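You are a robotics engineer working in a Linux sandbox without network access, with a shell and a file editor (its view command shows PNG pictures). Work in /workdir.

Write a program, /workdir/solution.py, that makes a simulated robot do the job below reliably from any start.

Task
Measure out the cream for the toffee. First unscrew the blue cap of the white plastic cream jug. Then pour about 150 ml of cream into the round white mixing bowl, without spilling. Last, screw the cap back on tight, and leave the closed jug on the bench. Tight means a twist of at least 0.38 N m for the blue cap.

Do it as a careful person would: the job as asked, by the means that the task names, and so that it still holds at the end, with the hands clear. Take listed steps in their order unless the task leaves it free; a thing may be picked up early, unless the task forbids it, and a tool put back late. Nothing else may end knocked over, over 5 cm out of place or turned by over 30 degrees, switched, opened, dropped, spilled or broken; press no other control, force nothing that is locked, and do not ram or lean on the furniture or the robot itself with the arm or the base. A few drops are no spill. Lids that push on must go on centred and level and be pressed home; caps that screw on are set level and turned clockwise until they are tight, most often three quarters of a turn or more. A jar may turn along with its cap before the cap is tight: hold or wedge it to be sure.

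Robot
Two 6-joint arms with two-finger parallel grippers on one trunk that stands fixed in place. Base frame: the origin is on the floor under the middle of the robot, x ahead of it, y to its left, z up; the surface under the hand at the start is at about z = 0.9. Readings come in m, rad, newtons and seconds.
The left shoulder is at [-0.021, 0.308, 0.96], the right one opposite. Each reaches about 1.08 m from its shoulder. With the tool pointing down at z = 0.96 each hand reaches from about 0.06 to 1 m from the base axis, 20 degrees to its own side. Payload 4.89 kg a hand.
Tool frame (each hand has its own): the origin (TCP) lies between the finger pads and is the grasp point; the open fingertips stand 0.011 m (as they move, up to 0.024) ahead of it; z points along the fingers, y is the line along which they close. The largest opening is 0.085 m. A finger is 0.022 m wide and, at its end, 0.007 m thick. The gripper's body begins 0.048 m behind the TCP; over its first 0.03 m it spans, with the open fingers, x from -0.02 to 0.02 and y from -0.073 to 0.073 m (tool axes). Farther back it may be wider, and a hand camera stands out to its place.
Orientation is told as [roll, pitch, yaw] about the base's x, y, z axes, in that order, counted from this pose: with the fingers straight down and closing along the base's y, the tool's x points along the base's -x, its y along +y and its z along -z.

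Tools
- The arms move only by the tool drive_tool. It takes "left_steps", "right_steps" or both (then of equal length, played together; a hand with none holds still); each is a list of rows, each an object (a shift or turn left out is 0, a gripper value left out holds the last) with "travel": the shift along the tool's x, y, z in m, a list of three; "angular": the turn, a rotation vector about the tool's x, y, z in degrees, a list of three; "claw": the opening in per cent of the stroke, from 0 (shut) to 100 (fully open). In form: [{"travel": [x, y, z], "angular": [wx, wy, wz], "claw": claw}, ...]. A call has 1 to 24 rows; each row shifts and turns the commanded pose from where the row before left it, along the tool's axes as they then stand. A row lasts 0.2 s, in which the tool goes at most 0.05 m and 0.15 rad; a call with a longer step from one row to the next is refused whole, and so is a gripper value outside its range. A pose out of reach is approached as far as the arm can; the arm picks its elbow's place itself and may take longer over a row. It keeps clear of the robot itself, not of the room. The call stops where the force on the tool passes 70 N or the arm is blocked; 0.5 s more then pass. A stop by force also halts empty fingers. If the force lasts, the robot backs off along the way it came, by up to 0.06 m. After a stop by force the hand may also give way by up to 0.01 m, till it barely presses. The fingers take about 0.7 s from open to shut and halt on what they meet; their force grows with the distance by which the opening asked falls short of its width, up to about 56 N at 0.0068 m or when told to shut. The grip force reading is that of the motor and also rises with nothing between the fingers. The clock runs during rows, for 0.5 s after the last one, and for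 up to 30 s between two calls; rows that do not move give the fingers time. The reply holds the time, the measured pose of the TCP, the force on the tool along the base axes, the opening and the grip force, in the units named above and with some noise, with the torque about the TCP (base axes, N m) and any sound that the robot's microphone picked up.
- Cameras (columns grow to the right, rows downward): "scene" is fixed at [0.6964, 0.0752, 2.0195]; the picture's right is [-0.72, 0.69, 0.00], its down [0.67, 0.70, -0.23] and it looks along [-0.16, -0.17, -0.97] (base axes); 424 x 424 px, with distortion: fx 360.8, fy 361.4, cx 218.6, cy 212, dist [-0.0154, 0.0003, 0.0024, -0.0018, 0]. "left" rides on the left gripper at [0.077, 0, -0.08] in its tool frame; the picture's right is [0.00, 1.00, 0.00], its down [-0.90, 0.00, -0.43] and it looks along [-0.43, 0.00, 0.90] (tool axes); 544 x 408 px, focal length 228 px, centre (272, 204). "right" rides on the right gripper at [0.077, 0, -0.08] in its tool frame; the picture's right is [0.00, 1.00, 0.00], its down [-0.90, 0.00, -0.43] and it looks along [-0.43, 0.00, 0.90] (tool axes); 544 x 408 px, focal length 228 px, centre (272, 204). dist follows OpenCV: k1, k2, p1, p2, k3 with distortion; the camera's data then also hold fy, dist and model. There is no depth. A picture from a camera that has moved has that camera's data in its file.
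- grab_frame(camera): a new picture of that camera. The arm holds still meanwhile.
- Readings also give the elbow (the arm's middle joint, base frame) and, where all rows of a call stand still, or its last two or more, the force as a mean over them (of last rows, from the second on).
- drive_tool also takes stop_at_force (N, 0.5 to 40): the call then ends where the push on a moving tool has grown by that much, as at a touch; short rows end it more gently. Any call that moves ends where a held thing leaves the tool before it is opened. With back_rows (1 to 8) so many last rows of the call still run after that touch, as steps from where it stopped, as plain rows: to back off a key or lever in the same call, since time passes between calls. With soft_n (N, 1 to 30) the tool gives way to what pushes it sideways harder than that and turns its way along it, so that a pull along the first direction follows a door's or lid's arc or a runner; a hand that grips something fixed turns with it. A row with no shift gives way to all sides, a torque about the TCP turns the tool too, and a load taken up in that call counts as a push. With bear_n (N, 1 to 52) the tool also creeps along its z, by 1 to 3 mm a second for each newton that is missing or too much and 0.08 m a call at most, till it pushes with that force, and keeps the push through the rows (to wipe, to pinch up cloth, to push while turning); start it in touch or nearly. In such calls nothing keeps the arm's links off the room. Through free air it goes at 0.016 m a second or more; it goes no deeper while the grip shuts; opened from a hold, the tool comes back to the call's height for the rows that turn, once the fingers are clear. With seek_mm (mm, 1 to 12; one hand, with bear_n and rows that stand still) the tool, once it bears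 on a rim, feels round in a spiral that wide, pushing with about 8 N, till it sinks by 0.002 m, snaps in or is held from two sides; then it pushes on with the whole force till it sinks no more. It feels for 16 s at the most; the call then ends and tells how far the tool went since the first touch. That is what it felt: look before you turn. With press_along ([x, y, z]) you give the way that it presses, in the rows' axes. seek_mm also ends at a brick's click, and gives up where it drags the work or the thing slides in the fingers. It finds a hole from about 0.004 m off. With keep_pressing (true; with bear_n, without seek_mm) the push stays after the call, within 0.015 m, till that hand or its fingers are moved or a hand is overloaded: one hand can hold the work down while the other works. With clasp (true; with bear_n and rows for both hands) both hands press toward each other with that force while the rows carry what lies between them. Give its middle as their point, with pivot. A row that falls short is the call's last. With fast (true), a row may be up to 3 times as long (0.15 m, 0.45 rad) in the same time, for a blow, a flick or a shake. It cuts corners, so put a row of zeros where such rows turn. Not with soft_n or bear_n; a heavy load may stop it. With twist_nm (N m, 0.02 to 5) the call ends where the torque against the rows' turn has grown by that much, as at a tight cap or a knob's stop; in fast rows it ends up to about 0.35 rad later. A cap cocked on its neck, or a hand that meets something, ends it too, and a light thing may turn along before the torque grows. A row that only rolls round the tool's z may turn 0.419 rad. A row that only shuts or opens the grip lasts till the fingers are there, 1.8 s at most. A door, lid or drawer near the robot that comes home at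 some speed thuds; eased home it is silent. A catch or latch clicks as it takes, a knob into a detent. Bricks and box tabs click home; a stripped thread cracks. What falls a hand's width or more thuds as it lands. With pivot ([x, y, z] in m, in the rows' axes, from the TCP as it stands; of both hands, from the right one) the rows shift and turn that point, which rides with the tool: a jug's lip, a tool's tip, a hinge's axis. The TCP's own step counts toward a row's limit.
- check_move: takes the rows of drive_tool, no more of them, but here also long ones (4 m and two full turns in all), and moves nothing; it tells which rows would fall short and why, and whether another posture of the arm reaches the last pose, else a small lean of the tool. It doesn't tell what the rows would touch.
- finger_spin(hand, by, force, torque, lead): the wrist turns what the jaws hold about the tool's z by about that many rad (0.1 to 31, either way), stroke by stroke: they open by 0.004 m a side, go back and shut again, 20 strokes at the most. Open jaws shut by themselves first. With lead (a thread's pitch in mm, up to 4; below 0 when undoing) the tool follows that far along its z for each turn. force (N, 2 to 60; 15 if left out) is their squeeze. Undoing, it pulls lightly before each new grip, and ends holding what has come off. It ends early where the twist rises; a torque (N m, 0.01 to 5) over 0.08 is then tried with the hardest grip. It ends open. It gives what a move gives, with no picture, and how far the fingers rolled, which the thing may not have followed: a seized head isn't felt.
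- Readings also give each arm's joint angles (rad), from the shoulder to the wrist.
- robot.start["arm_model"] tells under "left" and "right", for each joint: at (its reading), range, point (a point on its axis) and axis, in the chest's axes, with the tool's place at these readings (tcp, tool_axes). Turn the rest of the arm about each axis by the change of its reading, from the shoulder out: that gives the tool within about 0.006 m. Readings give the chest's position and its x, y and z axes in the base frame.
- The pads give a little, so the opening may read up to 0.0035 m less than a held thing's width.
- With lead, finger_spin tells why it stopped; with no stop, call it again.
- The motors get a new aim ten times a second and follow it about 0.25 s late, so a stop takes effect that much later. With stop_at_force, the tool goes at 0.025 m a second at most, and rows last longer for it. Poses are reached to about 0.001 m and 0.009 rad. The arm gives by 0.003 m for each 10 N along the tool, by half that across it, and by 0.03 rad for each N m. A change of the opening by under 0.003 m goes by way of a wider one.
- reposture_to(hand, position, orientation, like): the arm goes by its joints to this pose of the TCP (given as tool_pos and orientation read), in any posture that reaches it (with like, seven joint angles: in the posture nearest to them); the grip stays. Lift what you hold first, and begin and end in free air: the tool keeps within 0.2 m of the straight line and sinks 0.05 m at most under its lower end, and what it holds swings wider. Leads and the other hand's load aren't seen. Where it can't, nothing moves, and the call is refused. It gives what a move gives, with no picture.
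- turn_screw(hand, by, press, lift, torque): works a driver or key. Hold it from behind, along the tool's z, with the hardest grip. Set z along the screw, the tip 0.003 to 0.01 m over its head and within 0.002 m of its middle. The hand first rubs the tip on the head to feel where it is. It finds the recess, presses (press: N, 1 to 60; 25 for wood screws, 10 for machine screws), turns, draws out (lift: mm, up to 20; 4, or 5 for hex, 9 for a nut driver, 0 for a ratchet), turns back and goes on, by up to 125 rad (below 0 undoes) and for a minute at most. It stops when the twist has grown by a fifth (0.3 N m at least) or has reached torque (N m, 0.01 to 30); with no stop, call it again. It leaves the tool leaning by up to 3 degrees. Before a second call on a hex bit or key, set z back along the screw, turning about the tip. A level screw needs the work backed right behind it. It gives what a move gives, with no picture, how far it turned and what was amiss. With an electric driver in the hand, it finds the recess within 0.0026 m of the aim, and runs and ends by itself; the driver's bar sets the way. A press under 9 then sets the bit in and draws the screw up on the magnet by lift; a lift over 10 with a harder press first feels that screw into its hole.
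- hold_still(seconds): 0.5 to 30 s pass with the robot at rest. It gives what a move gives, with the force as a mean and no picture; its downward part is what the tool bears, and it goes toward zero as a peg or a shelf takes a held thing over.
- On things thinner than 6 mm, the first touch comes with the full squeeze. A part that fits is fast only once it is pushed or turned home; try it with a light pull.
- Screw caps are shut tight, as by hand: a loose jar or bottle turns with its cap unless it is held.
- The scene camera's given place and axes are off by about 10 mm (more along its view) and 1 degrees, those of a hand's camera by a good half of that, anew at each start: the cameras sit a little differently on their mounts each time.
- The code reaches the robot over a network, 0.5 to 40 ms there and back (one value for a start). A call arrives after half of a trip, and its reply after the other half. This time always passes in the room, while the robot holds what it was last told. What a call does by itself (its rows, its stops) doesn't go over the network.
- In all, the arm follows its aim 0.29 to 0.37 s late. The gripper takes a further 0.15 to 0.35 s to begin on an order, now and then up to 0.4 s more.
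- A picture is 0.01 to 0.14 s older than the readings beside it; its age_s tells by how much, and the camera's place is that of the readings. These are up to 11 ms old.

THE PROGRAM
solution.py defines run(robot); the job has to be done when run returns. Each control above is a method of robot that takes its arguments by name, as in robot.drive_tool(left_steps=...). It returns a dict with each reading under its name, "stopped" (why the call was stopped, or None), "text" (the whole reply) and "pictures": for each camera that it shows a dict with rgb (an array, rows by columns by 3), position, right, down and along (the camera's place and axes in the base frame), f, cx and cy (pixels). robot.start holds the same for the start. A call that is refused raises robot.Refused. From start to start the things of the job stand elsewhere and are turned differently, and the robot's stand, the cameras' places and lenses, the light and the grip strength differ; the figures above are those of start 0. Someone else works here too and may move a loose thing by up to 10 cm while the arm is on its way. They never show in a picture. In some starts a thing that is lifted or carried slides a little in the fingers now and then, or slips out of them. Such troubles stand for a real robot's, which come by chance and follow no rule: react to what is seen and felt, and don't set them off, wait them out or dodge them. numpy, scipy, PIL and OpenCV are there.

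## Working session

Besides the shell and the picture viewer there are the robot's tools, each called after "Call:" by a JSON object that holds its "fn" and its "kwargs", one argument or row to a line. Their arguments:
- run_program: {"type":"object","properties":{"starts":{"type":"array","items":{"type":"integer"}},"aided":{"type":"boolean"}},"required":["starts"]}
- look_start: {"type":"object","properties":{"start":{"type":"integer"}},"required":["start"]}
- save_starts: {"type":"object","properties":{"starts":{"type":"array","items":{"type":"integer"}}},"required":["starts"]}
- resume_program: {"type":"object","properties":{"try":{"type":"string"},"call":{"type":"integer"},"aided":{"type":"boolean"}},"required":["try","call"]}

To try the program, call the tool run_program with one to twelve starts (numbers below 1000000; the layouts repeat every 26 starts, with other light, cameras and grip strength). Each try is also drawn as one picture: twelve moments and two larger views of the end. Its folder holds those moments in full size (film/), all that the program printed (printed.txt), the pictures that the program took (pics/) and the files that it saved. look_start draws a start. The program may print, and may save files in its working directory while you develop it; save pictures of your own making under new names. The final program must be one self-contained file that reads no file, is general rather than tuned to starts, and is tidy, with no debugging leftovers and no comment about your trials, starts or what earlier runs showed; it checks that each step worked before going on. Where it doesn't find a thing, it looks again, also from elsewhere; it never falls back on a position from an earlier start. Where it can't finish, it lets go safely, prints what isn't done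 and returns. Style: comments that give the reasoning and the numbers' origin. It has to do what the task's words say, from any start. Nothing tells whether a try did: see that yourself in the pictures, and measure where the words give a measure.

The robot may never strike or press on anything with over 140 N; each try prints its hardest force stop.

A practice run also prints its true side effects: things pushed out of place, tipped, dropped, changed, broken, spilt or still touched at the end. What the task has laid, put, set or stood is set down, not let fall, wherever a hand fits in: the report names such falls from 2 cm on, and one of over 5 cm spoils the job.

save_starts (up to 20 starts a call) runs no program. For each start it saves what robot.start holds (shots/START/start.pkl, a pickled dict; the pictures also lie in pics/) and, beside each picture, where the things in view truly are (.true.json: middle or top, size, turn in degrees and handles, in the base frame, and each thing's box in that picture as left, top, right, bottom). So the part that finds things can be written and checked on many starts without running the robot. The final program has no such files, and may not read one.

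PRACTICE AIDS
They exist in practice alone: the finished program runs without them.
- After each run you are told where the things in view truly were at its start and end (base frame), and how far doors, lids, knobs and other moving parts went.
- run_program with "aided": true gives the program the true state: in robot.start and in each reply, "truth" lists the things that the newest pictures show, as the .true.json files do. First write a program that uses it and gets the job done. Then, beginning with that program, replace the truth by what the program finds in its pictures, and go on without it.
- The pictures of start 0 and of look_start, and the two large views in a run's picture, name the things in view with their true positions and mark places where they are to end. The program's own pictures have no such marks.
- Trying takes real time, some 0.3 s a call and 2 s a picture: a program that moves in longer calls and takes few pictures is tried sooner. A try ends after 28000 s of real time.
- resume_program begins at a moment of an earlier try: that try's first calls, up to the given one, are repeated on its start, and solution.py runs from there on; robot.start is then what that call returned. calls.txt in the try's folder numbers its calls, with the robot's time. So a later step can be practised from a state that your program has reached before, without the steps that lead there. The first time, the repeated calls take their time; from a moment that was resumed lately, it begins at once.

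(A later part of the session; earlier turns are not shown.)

Call:
{"fn": "run_program", "kwargs": {
  "starts": [23,4,9,12,16,20],
  "aided": true
}}

```text
start 23: the program ran to its end; ended at 1248 s after 388 calls; force stops 0; side effects: cream jug/cap tipped; picture: runs/027_start23/film.png
truly, at the start (base frame, m): cream jug middle [0.566, -0.24, 1.024], turned 163.0 degrees; white mixing bowl middle [0.642, 0.172, 1.042], turned 180.0 degrees; blue cap middle [0.576, -0.243, 1.144], turned 163.0 degrees; pin magnet middle [0.762, 0.102, 1.316], turned 0.0 degrees; bench scale tare key middle [0.5, 0.101, 0.939], slid to -0.0 (shut 0.0, open 0.002); bench scale power key middle [0.5, 0.241, 0.939], slid to -0.0 (shut 0.0, open 0.002); round cake tin middle [0.435, -0.612, 1.183], turned -140.0 degrees
truly, at the end (base frame, m): cream jug middle [0.521, -0.128, 1.024], turned -24.0 degrees; white mixing bowl middle [0.642, 0.172, 1.042], turned 180.0 degrees; blue cap middle [0.509, -0.123, 1.165], turned 159.0 degrees; pin magnet middle [0.762, 0.102, 1.316], turned 0.0 degrees; hob power key middle [0.487, 0.387, 0.964], slid to -0.0 (shut 0.0, open 0.002); bench scale power key middle [0.5, 0.241, 0.939], slid to -0.0 (shut 0.0, open 0.002); butter piece middle [0.619, 0.451, 1.059], turned -168.0 degrees; hob plus key middle [0.487, 0.435, 0.964], slid to -0.0 (shut 0.0, open 0.002); bench scale tare key middle [0.5, 0.101, 0.939], slid to -0.0 (shut 0.0, open 0.002); hob minus key middle [0.487, 0.473, 0.964], slid to -0.0 (shut 0.0, open 0.002); butter piece middle [0.68, 0.445, 1.063], turned -162.0 degrees; butter piece middle [0.61, 0.538, 1.066], turned -180.0 degrees; round cake tin middle [0.435, -0.612, 1.183], turned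 -140.0 degrees; bench scale middle [0.603, 0.172, 0.939], turned -90.0 degrees; butter piece middle [0.672, 0.503, 1.058], turned -166.0 degrees
truly, parts that move: bench scale tare key slides from 0 (shut) to 2 (open) mm: -0 at the start, -0 to -0 on the way, -0 at the end; bench scale power key slides from 0 (shut) to 2 (open) mm: -0 at the start, -0 to -0 on the way, -0 at the end; hob power key slides from 0 (shut) to 2 (open) mm: -0 at the start, -0 to -0 on the way, -0 at the end; hob plus key slides from 0 (shut) to 2 (open) mm: -0 at the start, -0 to -0 on the way, -0 at the end; hob minus key slides from 0 (shut) to 2 (open) mm: -0 at the start, -0 to -0 on the way, -0 at the end
 1.144 ]), np.float64(0.216))]
[1234]     true cream jug [0.521, -0.128, 1.024] -24.000 0
[1234]     true blue cap [0.509, -0.123, 1.165] 159.000 68
[1234] spot_cap [(array([ 0.4698, -0.1266,  0.907 ]), np.float64(0.229)), (array([ 0.5016, -0.1112,  1.144 ]), np.float64(0.215))]
[1234]     true cream jug [0.521, -0.128, 1.024] -24.000 0
[1234]     true blue cap [0.509, -0.123, 1.165] 159.000 68
[1234] spot_cap [(array([ 0.7804, -0.0288,  0.907 ]), np.float64(1.183)), (array([ 0.533 , -0.1119,  1.1441]), np.float64(0.089))]
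[1234]     true cream jug [0.521, -0.128, 1.024] -24.000 0
[1234]     true blue cap [0.509, -0.123, 1.165] 159.000 68
[1234] spot_cap [(array([ 0.5016, -0.1112,  1.144 ]), np.float64(0.216))]
[1234] spot_jug None None 0 []
[1234]     true cream jug [0.521, -0.128, 1.024] -24.000 0
[1234]     true blue cap [0.509, -0.123, 1.165] 159.000 68
[1234] spot_cap [(array([ 0.5016, -0.1112,  1.144 ]), np.float64(0.216))]
[1234] spot_jug None None 0 []
[1234]     true cream jug [0.521, -0.128, 1.024] -24.000 0
[1234]     true blue cap [0.509, -0.123, 1.165] 159.000 68
[1234] spot_cap [(array([ 0.5327, -0.112 ,  1.1441]), np.float64(0.087))]
[1234] spot_jug [ 0.5127 -0.122   0.9   ] -0.367 0.650 [0.6496]
[1238]     true cream jug [0.521, -0.128, 1.024] -24.000 0
[1238]     true blue cap [0.509, -0.123, 1.165] 159.000 68
[1238] spot_cap [(array([ 0.5198, -0.1041,  1.144 ]), np.float64(0.722))]
screw_on: the jug is not where it was
[1241]     true cream jug [0.521, -0.128, 1.024] -24.000 0
[1241]     true blue cap [0.509, -0.123, 1.165] 159.000 68
[1241] spot_cap [(array([ 0.5015, -0.1112,  1.144 ]), np.float64(0.216))]
[1241] spot_jug None None 0 []
[1241]     true cream jug [0.521, -0.128, 1.024] -24.000 0
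[1241]     true blue cap [0.509, -0.123, 1.165] 159.000 68
[1241] spot_cap [(array([ 0.5016, -0.1112,  1.144 ]), np.float64(0.215))]
[1241] spot_jug None None 0 []
[1241]     true cream jug [0.521, -0.128, 1.024] -24.000 0
[1241]     true blue cap [0.509, -0.123, 1.165] 159.000 68
[1241] spot_cap [(array([ 0.533 , -0.1116,  1.1441]), np.float64(0.09))]
[1241] spot_jug [ 0.513  -0.1211  0.9   ] -0.384 0.624 [0.6237]
[1245]     true cream jug [0.521, -0.128, 1.024] -24.000 0
[1245]     true blue cap [0.509, -0.123, 1.165] 159.000 68
[1245] spot_cap [(array([ 0.5223, -0.1112,  1.144 ]), np.float64(0.696))]
screw_on: the jug is not where it was
Not done: screwing the cap on tight
Poured 147 ml of cream, by weight.
[1248] END real 2773.033 cpu 420.618

start 4: the program ran to its end; ended at 314 s after 125 calls; force stops 0; side effects: none; picture: runs/027_start4/film.png
truly, at the start (base frame, m): cream jug middle [0.625, -0.219, 1.024], turned 67.0 degrees; white mixing bowl middle [0.642, 0.172, 1.042], turned 180.0 degrees; blue cap middle [0.621, -0.229, 1.144], turned 67.0 degrees; pin magnet middle [0.762, 0.102, 1.316], turned 0.0 degrees; bench scale tare key middle [0.5, 0.101, 0.939], slid to -0.0 (shut 0.0, open 0.002); bench scale power key middle [0.5, 0.241, 0.939], slid to -0.0 (shut 0.0, open 0.002); round cake tin middle [0.434, -0.612, 1.183], turned -140.0 degrees
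truly, at the end (base frame, m): cream jug middle [0.521, -0.133, 1.024], turned -30.0 degrees; white mixing bowl middle [0.642, 0.172, 1.042], turned 180.0 degrees; blue cap middle [0.511, -0.128, 1.144], turned -133.0 degrees; pin magnet middle [0.762, 0.102, 1.316], turned 0.0 degrees; hob power key middle [0.487, 0.387, 0.964], slid to -0.0 (shut 0.0, open 0.002); bench scale power key middle [0.5, 0.241, 0.939], slid to -0.0 (shut 0.0, open 0.002); butter piece middle [0.619, 0.451, 1.059], turned -168.0 degrees; hob plus key middle [0.487, 0.435, 0.964], slid to -0.0 (shut 0.0, open 0.002); bench scale tare key middle [0.5, 0.101, 0.939], slid to -0.0 (shut 0.0, open 0.002); hob minus key middle [0.487, 0.473, 0.964], slid to -0.0 (shut 0.0, open 0.002); round cake tin middle [0.434, -0.612, 1.183], turned -140.0 degrees; butter piece middle [0.68, 0.445, 1.063], turned -162.0 degrees; butter piece middle [0.61, 0.538, 1.066], turned 180.0 degrees; bench scale middle [0.603, 0.172, 0.939], turned -90.0 degrees
truly, parts that move: bench scale tare key slides from 0 (shut) to 2 (open) mm: -0 at the start, -0 to -0 on the way, -0 at the end; bench scale power key slides from 0 (shut) to 2 (open) mm: -0 at the start, -0 to -0 on the way, -0 at the end; hob power key slides from 0 (shut) to 2 (open) mm: -0 at the start, -0 to -0 on the way, -0 at the end; hob plus key slides from 0 (shut) to 2 (open) mm: -0 at the start, -0 to -0 on the way, -0 at the end; hob minus key slides from 0 (shut) to 2 (open) mm: -0 at the start, -0 to -0 on the way, -0 at the end
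ow 14 (left hand): the force on the tool changed by as much as was asked; the commanded pose now l 
[235]     true cream jug [0.521, -0.135, 1.024] -29.000 0
[235]     true blue cap [0.516, -0.125, 1.223] 140.000 0
[235] check_jug [ 0.5164 -0.1263  0.9   ] [ 0.5134 -0.1278  0.9   ] -28.000 0.641 was [ 0.5164 -0.1263  0.9   ] -26.000
[240]     true cream jug [0.521, -0.135, 1.024] -29.000 0
[240]     true blue cap [0.516, -0.126, 1.223] 140.000 0
[240] check_jug [ 0.5134 -0.1278  0.9   ] [ 0.5139 -0.1278  0.9   ] -29.000 0.635 was [ 0.5134 -0.1278  0.9   ] -28.000
[249]     true cream jug [0.522, -0.134, 1.024] -29.000 0
[249]     true blue cap [0.516, -0.126, 1.223] 140.000 0
[249] check_jug [ 0.5139 -0.1278  0.9   ] [ 0.5144 -0.1273  0.9   ] -27.000 0.562 was [ 0.5139 -0.1278  0.9   ] -29.000
[249]     true cream jug [0.522, -0.134, 1.024] -29.000 0
[249]     true blue cap [0.516, -0.126, 1.223] 140.000 0
[249] measure_cap [ 0.5162 -0.1261  1.2219] [-0.0008 -0.0243  0.    ] 0.006
[254]   STOP drive_tool stopped in row 11 (right hand): the force on the tool changed by as much as was asked; the commanded pose now  
[254] touch [ 0.0022 -0.0005  0.0069]
[260]   STOP drive_tool stopped in row 3 (right hand): it sank and bears again, or is held from two sides; the commanded pose is now t 
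[260] seek [-0.0014 -0.0011 -0.0015]
[263]     true cream jug [0.522, -0.134, 1.024] -29.000 0
[263]     true blue cap [0.512, -0.128, 1.147] 140.000 0
[263] spot_cap [(array([ 0.5139, -0.1258,  1.1443]), np.float64(0.022))]
[263] check_jug [ 0.5139 -0.1258  1.1443] [ 0.5144 -0.1248  0.9   ] -29.000 0.541 was [ 0.5144 -0.1273  0.9   ] -27.000
[263]     true cream jug [0.522, -0.134, 1.024] -29.000 0
[263]     true blue cap [0.512, -0.128, 1.147] 140.000 0
[263] measure_cap [ 0.5136 -0.1268  1.1465] [0. 0. 0.] 0.015
[263] HIGH 3.207
[297]   STOP finger_spin the twist at the wrist rose to the torque asked for 4.294
[303]     true cream jug [0.521, -0.133, 1.024] -30.000 0
[303]     true blue cap [0.511, -0.128, 1.144] -133.000 0
[303] spot_cap [(array([ 0.5121, -0.1267,  1.144 ]), np.float64(0.015))]
[303] check_jug [ 0.5121 -0.1267  1.144 ] [ 0.5126 -0.1252  0.9   ] -29.000 0.533 was [ 0.5139 -0.1258  0.9   ] -29.000
[303]     true cream jug [0.521, -0.133, 1.024] -30.000 0
[303]     true blue cap [0.511, -0.128, 1.144] -133.000 0
[303] measure_cap [ 0.5122 -0.1266  1.1436] [0. 0. 0.] 0.014
[303] HIGH 0.275
Poured 146 ml of cream, by weight.
[314] END real 1071.686 cpu 11.528

start 9: the program ran to its end; ended at 353 s after 138 calls; force stops 0; side effects: none; picture: runs/027_start9/film.png
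truly, at the start (base frame, m): cream jug middle [0.551, -0.307, 1.024], turned 44.0 degrees; white mixing bowl middle [0.592, 0.122, 1.042], turned 180.0 degrees; blue cap middle [0.543, -0.315, 1.144], turned 44.0 degrees; pin magnet middle [0.712, 0.052, 1.316], turned 0.0 degrees; round cake tin middle [0.385, -0.662, 1.183], turned -140.0 degrees; bench scale tare key middle [0.45, 0.051, 0.939], slid to -0.0 (shut 0.0, open 0.002); bench scale power key middle [0.45, 0.191, 0.939], slid to -0.0 (shut 0.0, open 0.002); perforated utensil pot middle [0.791, -0.17, 1.399], turned -163.0 degrees; bench scale middle [0.553, 0.122, 0.939], turned -90.0 degrees; pin magnet middle [0.712, 0.075, 1.608], turned 0.0 degrees
truly, at the end (base frame, m): cream jug middle [0.472, -0.181, 1.024], turned -25.0 degrees; white mixing bowl middle [0.592, 0.122, 1.042], turned -180.0 degrees; blue cap middle [0.463, -0.176, 1.144], turned 69.0 degrees; pin magnet middle [0.712, 0.052, 1.316], turned 0.0 degrees; hob power key middle [0.437, 0.337, 0.964], slid to -0.0 (shut 0.0, open 0.002); bench scale power key middle [0.45, 0.191, 0.939], slid to -0.0 (shut 0.0, open 0.002); butter piece middle [0.569, 0.401, 1.059], turned -168.0 degrees; hob plus key middle [0.437, 0.385, 0.964], slid to -0.0 (shut 0.0, open 0.002); bench scale tare key middle [0.45, 0.051, 0.939], slid to -0.0 (shut 0.0, open 0.002); butter piece middle [0.63, 0.395, 1.063], turned -162.0 degrees; hob minus key middle [0.437, 0.423, 0.964], slid to -0.0 (shut 0.0, open 0.002); round cake tin middle [0.385, -0.662, 1.183], turned -140.0 degrees; butter piece middle [0.56, 0.488, 1.066], turned -180.0 degrees; bench scale middle [0.553, 0.122, 0.939], turned -90.0 degrees; butter piece middle [0.622, 0.453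, 1.058], turned -166.0 degrees
truly, parts that move: bench scale tare key slides from 0 (shut) to 2 (open) mm: -0 at the start, -0 to -0 on the way, -0 at the end; bench scale power key slides from 0 (shut) to 2 (open) mm: -0 at the start, -0 to -0 on the way, -0 at the end; hob power key slides from 0 (shut) to 2 (open) mm: -0 at the start, -0 to -0 on the way, -0 at the end; hob plus key slides from 0 (shut) to 2 (open) mm: -0 at the start, -0 to -0 on the way, -0 at the end; hob minus key slides from 0 (shut) to 2 (open) mm: -0 at the start, -0 to -0 on the way, -0 at the end
pped in row 14 (left hand): the force on the tool changed by as much as was asked; the commanded pose now l 
[275]     true cream jug [0.474, -0.18, 1.024] -24.000 0
[275]     true blue cap [0.463, -0.178, 1.221] -21.000 0
[275] check_jug [ 0.4635 -0.1786  0.9   ] [ 0.465  -0.1771  0.9   ] -22.000 0.699 was [ 0.4635 -0.1786  0.9   ] -19.000
[280]     true cream jug [0.474, -0.18, 1.024] -24.000 0
[280]     true blue cap [0.463, -0.178, 1.221] -21.000 0
[280] check_jug [ 0.465  -0.1771  0.9   ] [ 0.465  -0.1766  0.9   ] -25.000 0.693 was [ 0.465  -0.1771  0.9   ] -22.000
[289]     true cream jug [0.474, -0.181, 1.024] -24.000 0
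[289]     true blue cap [0.463, -0.178, 1.221] -21.000 0
[289] check_jug [ 0.465  -0.1766  0.9   ] [ 0.4645 -0.1771  0.9   ] -24.000 0.612 was [ 0.465  -0.1766  0.9   ] -25.000
[289]     true cream jug [0.474, -0.181, 1.024] -24.000 0
[289]     true blue cap [0.463, -0.178, 1.221] -21.000 0
[289] measure_cap [ 0.4627 -0.1783  1.2188] [-0.0078 -0.0154  0.    ] 0.006
[294]   STOP drive_tool stopped in row 13 (right hand): the force on the tool changed by as much as was asked; the commanded pose now  
[294] touch [0.0005 0.0001 0.0057]
[297]   STOP drive_tool stopped in row 3 (right hand): it sank and bears again, or is held from two sides; the commanded pose is now t 
[297] seek [-0.0014  0.0005 -0.0023]
[300]     true cream jug [0.474, -0.181, 1.024] -24.000 0
[300]     true blue cap [0.464, -0.177, 1.147] -21.000 0
[300] spot_cap [(array([ 0.464 , -0.1761,  1.1443]), np.float64(0.017))]
[300] check_jug [ 0.464  -0.1761  1.1443] [ 0.4645 -0.1761  0.9   ] -25.000 0.606 was [ 0.4645 -0.1771  0.9   ] -24.000
[300]     true cream jug [0.474, -0.181, 1.024] -24.000 0
[300]     true blue cap [0.464, -0.177, 1.147] -21.000 0
[300] measure_cap [ 0.4637 -0.1768  1.1458] [0. 0. 0.] 0.014
[300] HIGH 3.520
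[337]   STOP finger_spin the twist at the wrist rose to the torque asked for 4.328
[342]     true cream jug [0.472, -0.181, 1.024] -25.000 0
[342]     true blue cap [0.463, -0.176, 1.144] 69.000 0
[342] spot_cap [(array([ 0.4626, -0.1762,  1.1438]), np.float64(0.015))]
[342] check_jug [ 0.4626 -0.1762  1.1438] [ 0.4626 -0.1772  0.9   ] -23.000 0.587 was [ 0.464  -0.1761  0.9   ] -25.000
[342]     true cream jug [0.472, -0.181, 1.024] -25.000 0
[342]     true blue cap [0.463, -0.176, 1.144] 69.000 0
[342] measure_cap [ 0.4629 -0.1757  1.1425] [0. 0. 0.] 0.013
[342] HIGH 0.195
Poured 162 ml of cream, by weight.
[354] END real 1193.492 cpu 15.103

start 12: the program ran to its end; ended at 295 s after 118 calls; force stops 0; side effects: none; picture: runs/027_start12/film.png
truly, at the start (base frame, m): cream jug middle [0.569, -0.219, 1.024], turned -81.0 degrees; white mixing bowl middle [0.692, 0.172, 1.042], turned 180.0 degrees; blue cap middle [0.567, -0.208, 1.144], turned -81.0 degrees; round cake tin middle [0.485, -0.612, 1.183], turned -140.0 degrees; bench scale tare key middle [0.55, 0.101, 0.939], slid to -0.0 (shut 0.0, open 0.002); bench scale power key middle [0.55, 0.241, 0.939], slid to -0.0 (shut 0.0, open 0.002); pin magnet middle [0.812, 0.102, 1.316], turned 0.0 degrees
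truly, at the end (base frame, m): cream jug middle [0.573, -0.138, 1.024], turned -29.0 degrees; white mixing bowl middle [0.692, 0.172, 1.042], turned -180.0 degrees; blue cap middle [0.563, -0.133, 1.144], turned -129.0 degrees; pin magnet middle [0.812, 0.102, 1.316], turned 0.0 degrees; hob power key middle [0.537, 0.387, 0.964], slid to -0.0 (shut 0.0, open 0.002); bench scale power key middle [0.55, 0.241, 0.939], slid to -0.0 (shut 0.0, open 0.002); butter piece middle [0.669, 0.451, 1.059], turned -168.0 degrees; hob plus key middle [0.537, 0.435, 0.964], slid to -0.0 (shut 0.0, open 0.002); bench scale tare key middle [0.55, 0.101, 0.939], slid to -0.0 (shut 0.0, open 0.002); butter piece middle [0.73, 0.445, 1.063], turned -162.0 degrees; round cake tin middle [0.485, -0.612, 1.183], turned -140.0 degrees; hob minus key middle [0.537, 0.473, 0.964], slid to -0.0 (shut 0.0, open 0.002); butter piece middle [0.66, 0.538, 1.066], turned -180.0 degrees; bench scale middle [0.653, 0.172, 0.939], turned -90.0 degrees; butter piece middle [0.722, 0.503, 1.058], turned -166.0 degrees
truly, parts that move: bench scale tare key slides from 0 (shut) to 2 (open) mm: -0 at the start, -0 to -0 on the way, -0 at the end; bench scale power key slides from 0 (shut) to 2 (open) mm: -0 at the start, -0 to -0 on the way, -0 at the end; hob power key slides from 0 (shut) to 2 (open) mm: -0 at the start, -0 to -0 on the way, -0 at the end; hob plus key slides from 0 (shut) to 2 (open) mm: -0 at the start, -0 to -0 on the way, -0 at the end; hob minus key slides from 0 (shut) to 2 (open) mm: -0 at the start, -0 to -0 on the way, -0 at the end
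6
[196] weigh 15 158.697 est 156.669 3.340 surplus [-202.6983 -183.9901] lag 7.196 10.347
[214] set_down 8.855 [-2.5612  1.4828  0.    ]
[218]   STOP drive_tool stopped in row 13 (left hand): the force on the tool changed by as much as was asked; the commanded pose now l 
[224]     true cream jug [0.575, -0.139, 1.024] -28.000 0
[224]     true blue cap [0.569, -0.132, 1.222] 143.000 0
[224] check_jug [ 0.5683 -0.1323  0.9   ] [ 0.5658 -0.1338  0.9   ] -28.000 0.700 was [ 0.5683 -0.1323  0.9   ] -25.000
[228]     true cream jug [0.575, -0.139, 1.024] -28.000 0
[228]     true blue cap [0.569, -0.132, 1.222] 143.000 0
[228] check_jug [ 0.5658 -0.1338  0.9   ] [ 0.5658 -0.1338  0.9   ] -28.000 0.702 was [ 0.5658 -0.1338  0.9   ] -28.000
[236]     true cream jug [0.575, -0.139, 1.024] -28.000 0
[236]     true blue cap [0.569, -0.132, 1.222] 143.000 0
[236] check_jug [ 0.5658 -0.1338  0.9   ] [ 0.5658 -0.1338  0.9   ] -28.000 0.616 was [ 0.5658 -0.1338  0.9   ] -28.000
[236]     true cream jug [0.575, -0.139, 1.024] -28.000 0
[236]     true blue cap [0.569, -0.132, 1.222] 143.000 0
[236] measure_cap [ 0.5684 -0.1324  1.2205] [-0.017  -0.0188  0.    ] 0.006
[242]   STOP drive_tool stopped in row 16 (right hand): the force on the tool changed by as much as was asked; the commanded pose now  
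[242] touch [-0.0008  0.0001 -0.0021]
[245]     true cream jug [0.575, -0.139, 1.024] -28.000 0
[245]     true blue cap [0.565, -0.134, 1.147] 143.000 0
[245] spot_cap [(array([ 0.5658, -0.1331,  1.1442]), np.float64(0.019))]
[245] check_jug [ 0.5658 -0.1331  1.1442] [ 0.5658 -0.1341  0.9   ] -27.000 0.601 was [ 0.5658 -0.1338  0.9   ] -28.000
[245]     true cream jug [0.575, -0.139, 1.024] -28.000 0
[245]     true blue cap [0.565, -0.134, 1.147] 143.000 0
[245] measure_cap [ 0.5655 -0.1338  1.1457] [0. 0. 0.] 0.015
[245] HIGH 3.165
[279]   STOP finger_spin the twist at the wrist rose to the torque asked for 4.328
[284]     true cream jug [0.573, -0.138, 1.024] -29.000 0
[284]     true blue cap [0.564, -0.133, 1.144] -129.000 0
[284] spot_cap [(array([ 0.5637, -0.1333,  1.1438]), np.float64(0.017))]
[284] check_jug [ 0.5637 -0.1333  1.1438] [ 0.5637 -0.1338  0.9   ] -28.000 0.602 was [ 0.5658 -0.1331  0.9   ] -27.000
[284]     true cream jug [0.573, -0.138, 1.024] -29.000 0
[284]     true blue cap [0.563, -0.133, 1.144] -129.000 0
[284] measure_cap [ 0.5639 -0.1329  1.1427] [0. 0. 0.] 0.015
[284] HIGH 0.087
Poured 157 ml of cream, by weight.
[295] END real 1064.663 cpu 12.116

start 16: the program ran to its end; ended at 516 s after 190 calls; force stops 0; side effects: none; picture: runs/027_start16/film.png
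truly, at the start (base frame, m): cream jug middle [0.51, -0.129, 1.024], turned -123.0 degrees; white mixing bowl middle [0.642, 0.172, 1.042], turned 180.0 degrees; blue cap middle [0.516, -0.12, 1.144], turned -123.0 degrees; pin magnet middle [0.762, 0.102, 1.316], turned 0.0 degrees; bench scale tare key middle [0.5, 0.101, 0.939], slid to -0.0 (shut 0.0, open 0.002); bench scale power key middle [0.5, 0.241, 0.939], slid to -0.0 (shut 0.0, open 0.002); round cake tin middle [0.434, -0.612, 1.183], turned -140.0 degrees
truly, at the end (base frame, m): cream jug middle [0.537, -0.128, 1.024], turned -23.0 degrees; white mixing bowl middle [0.642, 0.172, 1.042], turned 180.0 degrees; blue cap middle [0.527, -0.124, 1.144], turned -103.0 degrees; pin magnet middle [0.762, 0.102, 1.316], turned 0.0 degrees; hob power key middle [0.487, 0.387, 0.964], slid to -0.0 (shut 0.0, open 0.002); butter piece middle [0.619, 0.451, 1.059], turned -168.0 degrees; bench scale power key middle [0.5, 0.241, 0.939], slid to -0.0 (shut 0.0, open 0.002); hob plus key middle [0.487, 0.435, 0.964], slid to -0.0 (shut 0.0, open 0.002); butter piece middle [0.68, 0.445, 1.063], turned -162.0 degrees; bench scale tare key middle [0.5, 0.101, 0.939], slid to -0.0 (shut 0.0, open 0.002); hob minus key middle [0.487, 0.473, 0.964], slid to -0.0 (shut 0.0, open 0.002); butter piece middle [0.61, 0.538, 1.066], turned 180.0 degrees; round cake tin middle [0.434, -0.612, 1.183], turned -140.0 degrees; bench scale middle [0.603, 0.172, 0.939], turned -90.0 degrees; butter piece middle [0.672, 0.503, 1.058], turned -166.0 degrees
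truly, parts that move: bench scale tare key slides from 0 (shut) to 2 (open) mm: -0 at the start, -0 to -0 on the way, -0 at the end; bench scale power key slides from 0 (shut) to 2 (open) mm: -0 at the start, -0 to -0 on the way, -0 at the end; hob power key slides from 0 (shut) to 2 (open) mm: -0 at the start, -0 to -0 on the way, -0 at the end; hob plus key slides from 0 (shut) to 2 (open) mm: -0 at the start, -0 to -0 on the way, -0 at the end; hob minus key slides from 0 (shut) to 2 (open) mm: -0 at the start, -0 to -0 on the way, -0 at the end
n row 14 (left hand): the force on the tool changed by as much as was asked; the commanded pose now l 
[441]     true cream jug [0.539, -0.13, 1.024] -22.000 0
[441]     true blue cap [0.529, -0.123, 1.225] 170.000 0
[441] check_jug [ 0.5285 -0.1225  0.9   ] [ 0.5295 -0.1245  0.9   ] -20.000 0.653 was [ 0.5285 -0.1225  0.9   ] -19.000
[444]     true cream jug [0.539, -0.13, 1.024] -22.000 0
[444]     true blue cap [0.529, -0.123, 1.225] 170.000 0
[444] check_jug [ 0.5295 -0.1245  0.9   ] [ 0.5295 -0.124   0.9   ] -21.000 0.651 was [ 0.5295 -0.1245  0.9   ] -20.000
[452]     true cream jug [0.54, -0.129, 1.024] -21.000 0
[452]     true blue cap [0.529, -0.123, 1.225] 170.000 0
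[452] check_jug [ 0.5295 -0.124   0.9   ] [ 0.5305 -0.124   0.9   ] -20.000 0.630 was [ 0.5295 -0.124   0.9   ] -21.000
[452]     true cream jug [0.54, -0.129, 1.024] -21.000 0
[452]     true blue cap [0.529, -0.123, 1.225] 170.000 0
[452] measure_cap [ 0.5284 -0.1238  1.2236] [-0.0063 -0.0138  0.    ] 0.005
[458]   STOP drive_tool stopped in row 13 (right hand): the force on the tool changed by as much as was asked; the commanded pose now  
[458] touch [ 0.0005 -0.0006  0.0066]
[463]   STOP drive_tool stopped in row 3 (right hand): it sank and bears again, or is held from two sides; the commanded pose is now t 
[463] seek [-0.0017 -0.0012 -0.0017]
[466]     true cream jug [0.539, -0.129, 1.024] -21.000 0
[466]     true blue cap [0.529, -0.125, 1.147] 170.000 0
[466] spot_cap [(array([ 0.5298, -0.124 ,  1.1442]), np.float64(0.016))]
[466] check_jug [ 0.5298 -0.124   1.1442] [ 0.5303 -0.123   0.9   ] -22.000 0.578 was [ 0.5305 -0.124   0.9   ] -20.000
[466]     true cream jug [0.539, -0.129, 1.024] -21.000 0
[466]     true blue cap [0.529, -0.125, 1.147] 170.000 0
[466] measure_cap [ 0.5296 -0.1245  1.1458] [0. 0. 0.] 0.012
[466] HIGH 2.547
[499]   STOP finger_spin the twist at the wrist rose to the torque asked for 4.311
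[504]     true cream jug [0.537, -0.128, 1.024] -23.000 0
[504]     true blue cap [0.527, -0.124, 1.144] -103.000 0
[504] spot_cap [(array([ 0.5272, -0.1246,  1.1438]), np.float64(0.015))]
[504] check_jug [ 0.5272 -0.1246  1.1438] [ 0.5277 -0.1236  0.9   ] -22.000 0.574 was [ 0.5298 -0.124   0.9   ] -22.000
[504]     true cream jug [0.537, -0.128, 1.024] -23.000 0
[504]     true blue cap [0.527, -0.124, 1.144] -103.000 0
[504] measure_cap [ 0.5273 -0.1239  1.1431] [0. 0. 0.] 0.011
[504] HIGH -0.232
Poured 154 ml of cream, by weight.
[516] END real 1393.467 cpu 99.101

start 20: the program ran to its end; ended at 310 s after 122 calls; force stops 0; side effects: none; picture: runs/027_start20/film.png
truly, at the start (base frame, m): cream jug middle [0.727, -0.158, 1.024], turned 14.0 degrees; white mixing bowl middle [0.692, 0.122, 1.042], turned 180.0 degrees; blue cap middle [0.716, -0.161, 1.144], turned 13.0 degrees; bench scale tare key middle [0.55, 0.051, 0.939], slid to -0.0 (shut 0.0, open 0.002); round cake tin middle [0.485, -0.662, 1.183], turned -140.0 degrees; bench scale power key middle [0.55, 0.191, 0.939], slid to -0.0 (shut 0.0, open 0.002); pin magnet middle [0.812, 0.052, 1.316], turned 0.0 degrees
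truly, at the end (base frame, m): cream jug middle [0.575, -0.177, 1.024], turned -25.0 degrees; white mixing bowl middle [0.692, 0.122, 1.042], turned 180.0 degrees; blue cap middle [0.565, -0.173, 1.144], turned -113.0 degrees; pin magnet middle [0.812, 0.052, 1.316], turned 0.0 degrees; hob power key middle [0.537, 0.337, 0.964], slid to -0.0 (shut 0.0, open 0.002); butter piece middle [0.669, 0.401, 1.059], turned -168.0 degrees; bench scale power key middle [0.55, 0.191, 0.939], slid to -0.0 (shut 0.0, open 0.002); hob plus key middle [0.537, 0.385, 0.964], slid to -0.0 (shut 0.0, open 0.002); bench scale tare key middle [0.55, 0.051, 0.939], slid to -0.0 (shut 0.0, open 0.002); butter piece middle [0.73, 0.395, 1.063], turned -162.0 degrees; hob minus key middle [0.537, 0.423, 0.964], slid to -0.0 (shut 0.0, open 0.002); butter piece middle [0.66, 0.488, 1.066], turned -180.0 degrees; round cake tin middle [0.485, -0.662, 1.183], turned -140.0 degrees; bench scale middle [0.653, 0.122, 0.939], turned -90.0 degrees; butter piece middle [0.722, 0.453, 1.058], turned -166.0 degrees
truly, parts that move: bench scale tare key slides from 0 (shut) to 2 (open) mm: -0 at the start, -0 to -0 on the way, -0 at the end; bench scale power key slides from 0 (shut) to 2 (open) mm: -0 at the start, -0 to -0 on the way, -0 at the end; hob power key slides from 0 (shut) to 2 (open) mm: -0 at the start, -0 to -0 on the way, -0 at the end; hob plus key slides from 0 (shut) to 2 (open) mm: -0 at the start, -0 to -0 on the way, -0 at the end; hob minus key slides from 0 (shut) to 2 (open) mm: -0 at the start, -0 to -0 on the way, -0 at the end
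19
[209] weigh 15 141.682 est 143.871 3.459 surplus [-195.4673 -179.4332] lag 10.670 10.320
[226] set_down 8.867 [-1.7499  0.9423  0.    ]
[231]   STOP drive_tool stopped in row 14 (left hand): the force on the tool changed by as much as was asked; the commanded pose now l 
[237]     true cream jug [0.576, -0.177, 1.024] -27.000 0
[237]     true blue cap [0.568, -0.17, 1.222] 154.000 0
[237] check_jug [ 0.5679 -0.171   0.9   ] [ 0.5674 -0.1735  0.9   ] -26.000 0.682 was [ 0.5679 -0.171   0.9   ] -26.000
[240]     true cream jug [0.576, -0.177, 1.024] -27.000 0
[240]     true blue cap [0.568, -0.171, 1.222] 154.000 0
[240] check_jug [ 0.5674 -0.1735  0.9   ] [ 0.5674 -0.174   0.9   ] -24.000 0.667 was [ 0.5674 -0.1735  0.9   ] -26.000
[249]     true cream jug [0.576, -0.177, 1.024] -27.000 0
[249]     true blue cap [0.568, -0.17, 1.222] 154.000 0
[249] check_jug [ 0.5674 -0.174   0.9   ] [ 0.5669 -0.173   0.9   ] -26.000 0.566 was [ 0.5674 -0.174   0.9   ] -24.000
[249]     true cream jug [0.576, -0.177, 1.024] -27.000 0
[249]     true blue cap [0.568, -0.17, 1.222] 154.000 0
[249] measure_cap [ 0.5681 -0.1715  1.2203] [-0.0187 -0.0249  0.    ] 0.006
[254]   STOP drive_tool stopped in row 16 (right hand): the force on the tool changed by as much as was asked; the commanded pose now  
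[254] touch [-0.0012 -0.0002 -0.0015]
[258]     true cream jug [0.576, -0.177, 1.024] -26.000 0
[258]     true blue cap [0.566, -0.172, 1.147] 154.000 0
[258] spot_cap [(array([ 0.5668, -0.1722,  1.1443]), np.float64(0.016))]
[258] check_jug [ 0.5668 -0.1722  1.1443] [ 0.5673 -0.1727  0.9   ] -26.000 0.594 was [ 0.5669 -0.173   0.9   ] -26.000
[258]     true cream jug [0.576, -0.177, 1.024] -26.000 0
[258]     true blue cap [0.566, -0.172, 1.147] 154.000 0
[258] measure_cap [ 0.5665 -0.173   1.1458] [0. 0. 0.] 0.011
[258] HIGH 3.032
[294]   STOP finger_spin the twist at the wrist rose to the torque asked for 4.346
[299]     true cream jug [0.575, -0.177, 1.024] -25.000 0
[299]     true blue cap [0.565, -0.172, 1.144] -113.000 0
[299] spot_cap [(array([ 0.5655, -0.1736,  1.1438]), np.float64(0.016))]
[299] check_jug [ 0.5655 -0.1736  1.1438] [ 0.566  -0.1731  0.9   ] -26.000 0.573 was [ 0.5668 -0.1722  0.9   ] -26.000
[299]     true cream jug [0.575, -0.177, 1.024] -25.000 0
[299]     true blue cap [0.565, -0.172, 1.144] -113.000 0
[299] measure_cap [ 0.5659 -0.1731  1.1426] [0. 0. 0.] 0.013
[299] HIGH -0.115
Poured 144 ml of cream, by weight.
[310] END real 1052.731 cpu 11.336
```

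```bash
cd /workdir; ls; ls dev; ls -d */ | head -50; wc -l dev/p1.py dev/p2.py dev/p3.py dev/dbg.py; cat dev/pl.sh
```

```text
dev
pics
runs
shots
solution.py
start0
cam.py
dbg.py
e1.py
e2.py
e3.py
e4.py
e5.py
e6.py
e7.py
e8.py
e9.py
ed.py
kin.py
lib0.py
m.png
m2.png
mk.sh
mont.py
p1.py
p2.py
p3.py
pl.sh
rep.py
sc0.png
sc1.png
sc2.png
summ.py
t1.py
t10.py
t2.py
t3.py
t4.py
t5.py
t6.py
t7.py
t8.py
t9.py
t_bowl.py
t_flow.py
t_noise.py
t_plan.py
t_pour.py
t_pour2.py
t_pour3.py
t_scene.py
util.py
x0.py
x1.py
dev/
pics/
runs/
shots/
start0/
  284 dev/p1.py
  309 dev/p2.py
  632 dev/p3.py
   36 dev/dbg.py
 1261 total
sed 's/np.float64//g; s/array//g; s/: the force on the tool changed by as much as was asked.*/ TOUCH/' /workdir/runs/$1/printed.txt | grep -v "weigh 2 " | cut -c1-170 | awk '/ true /{k=$3 $4; v=$0; sub(/^\[[0-9]+\]/,"",v); if(last[k]==v) next; last[k]=v} {print}'
```

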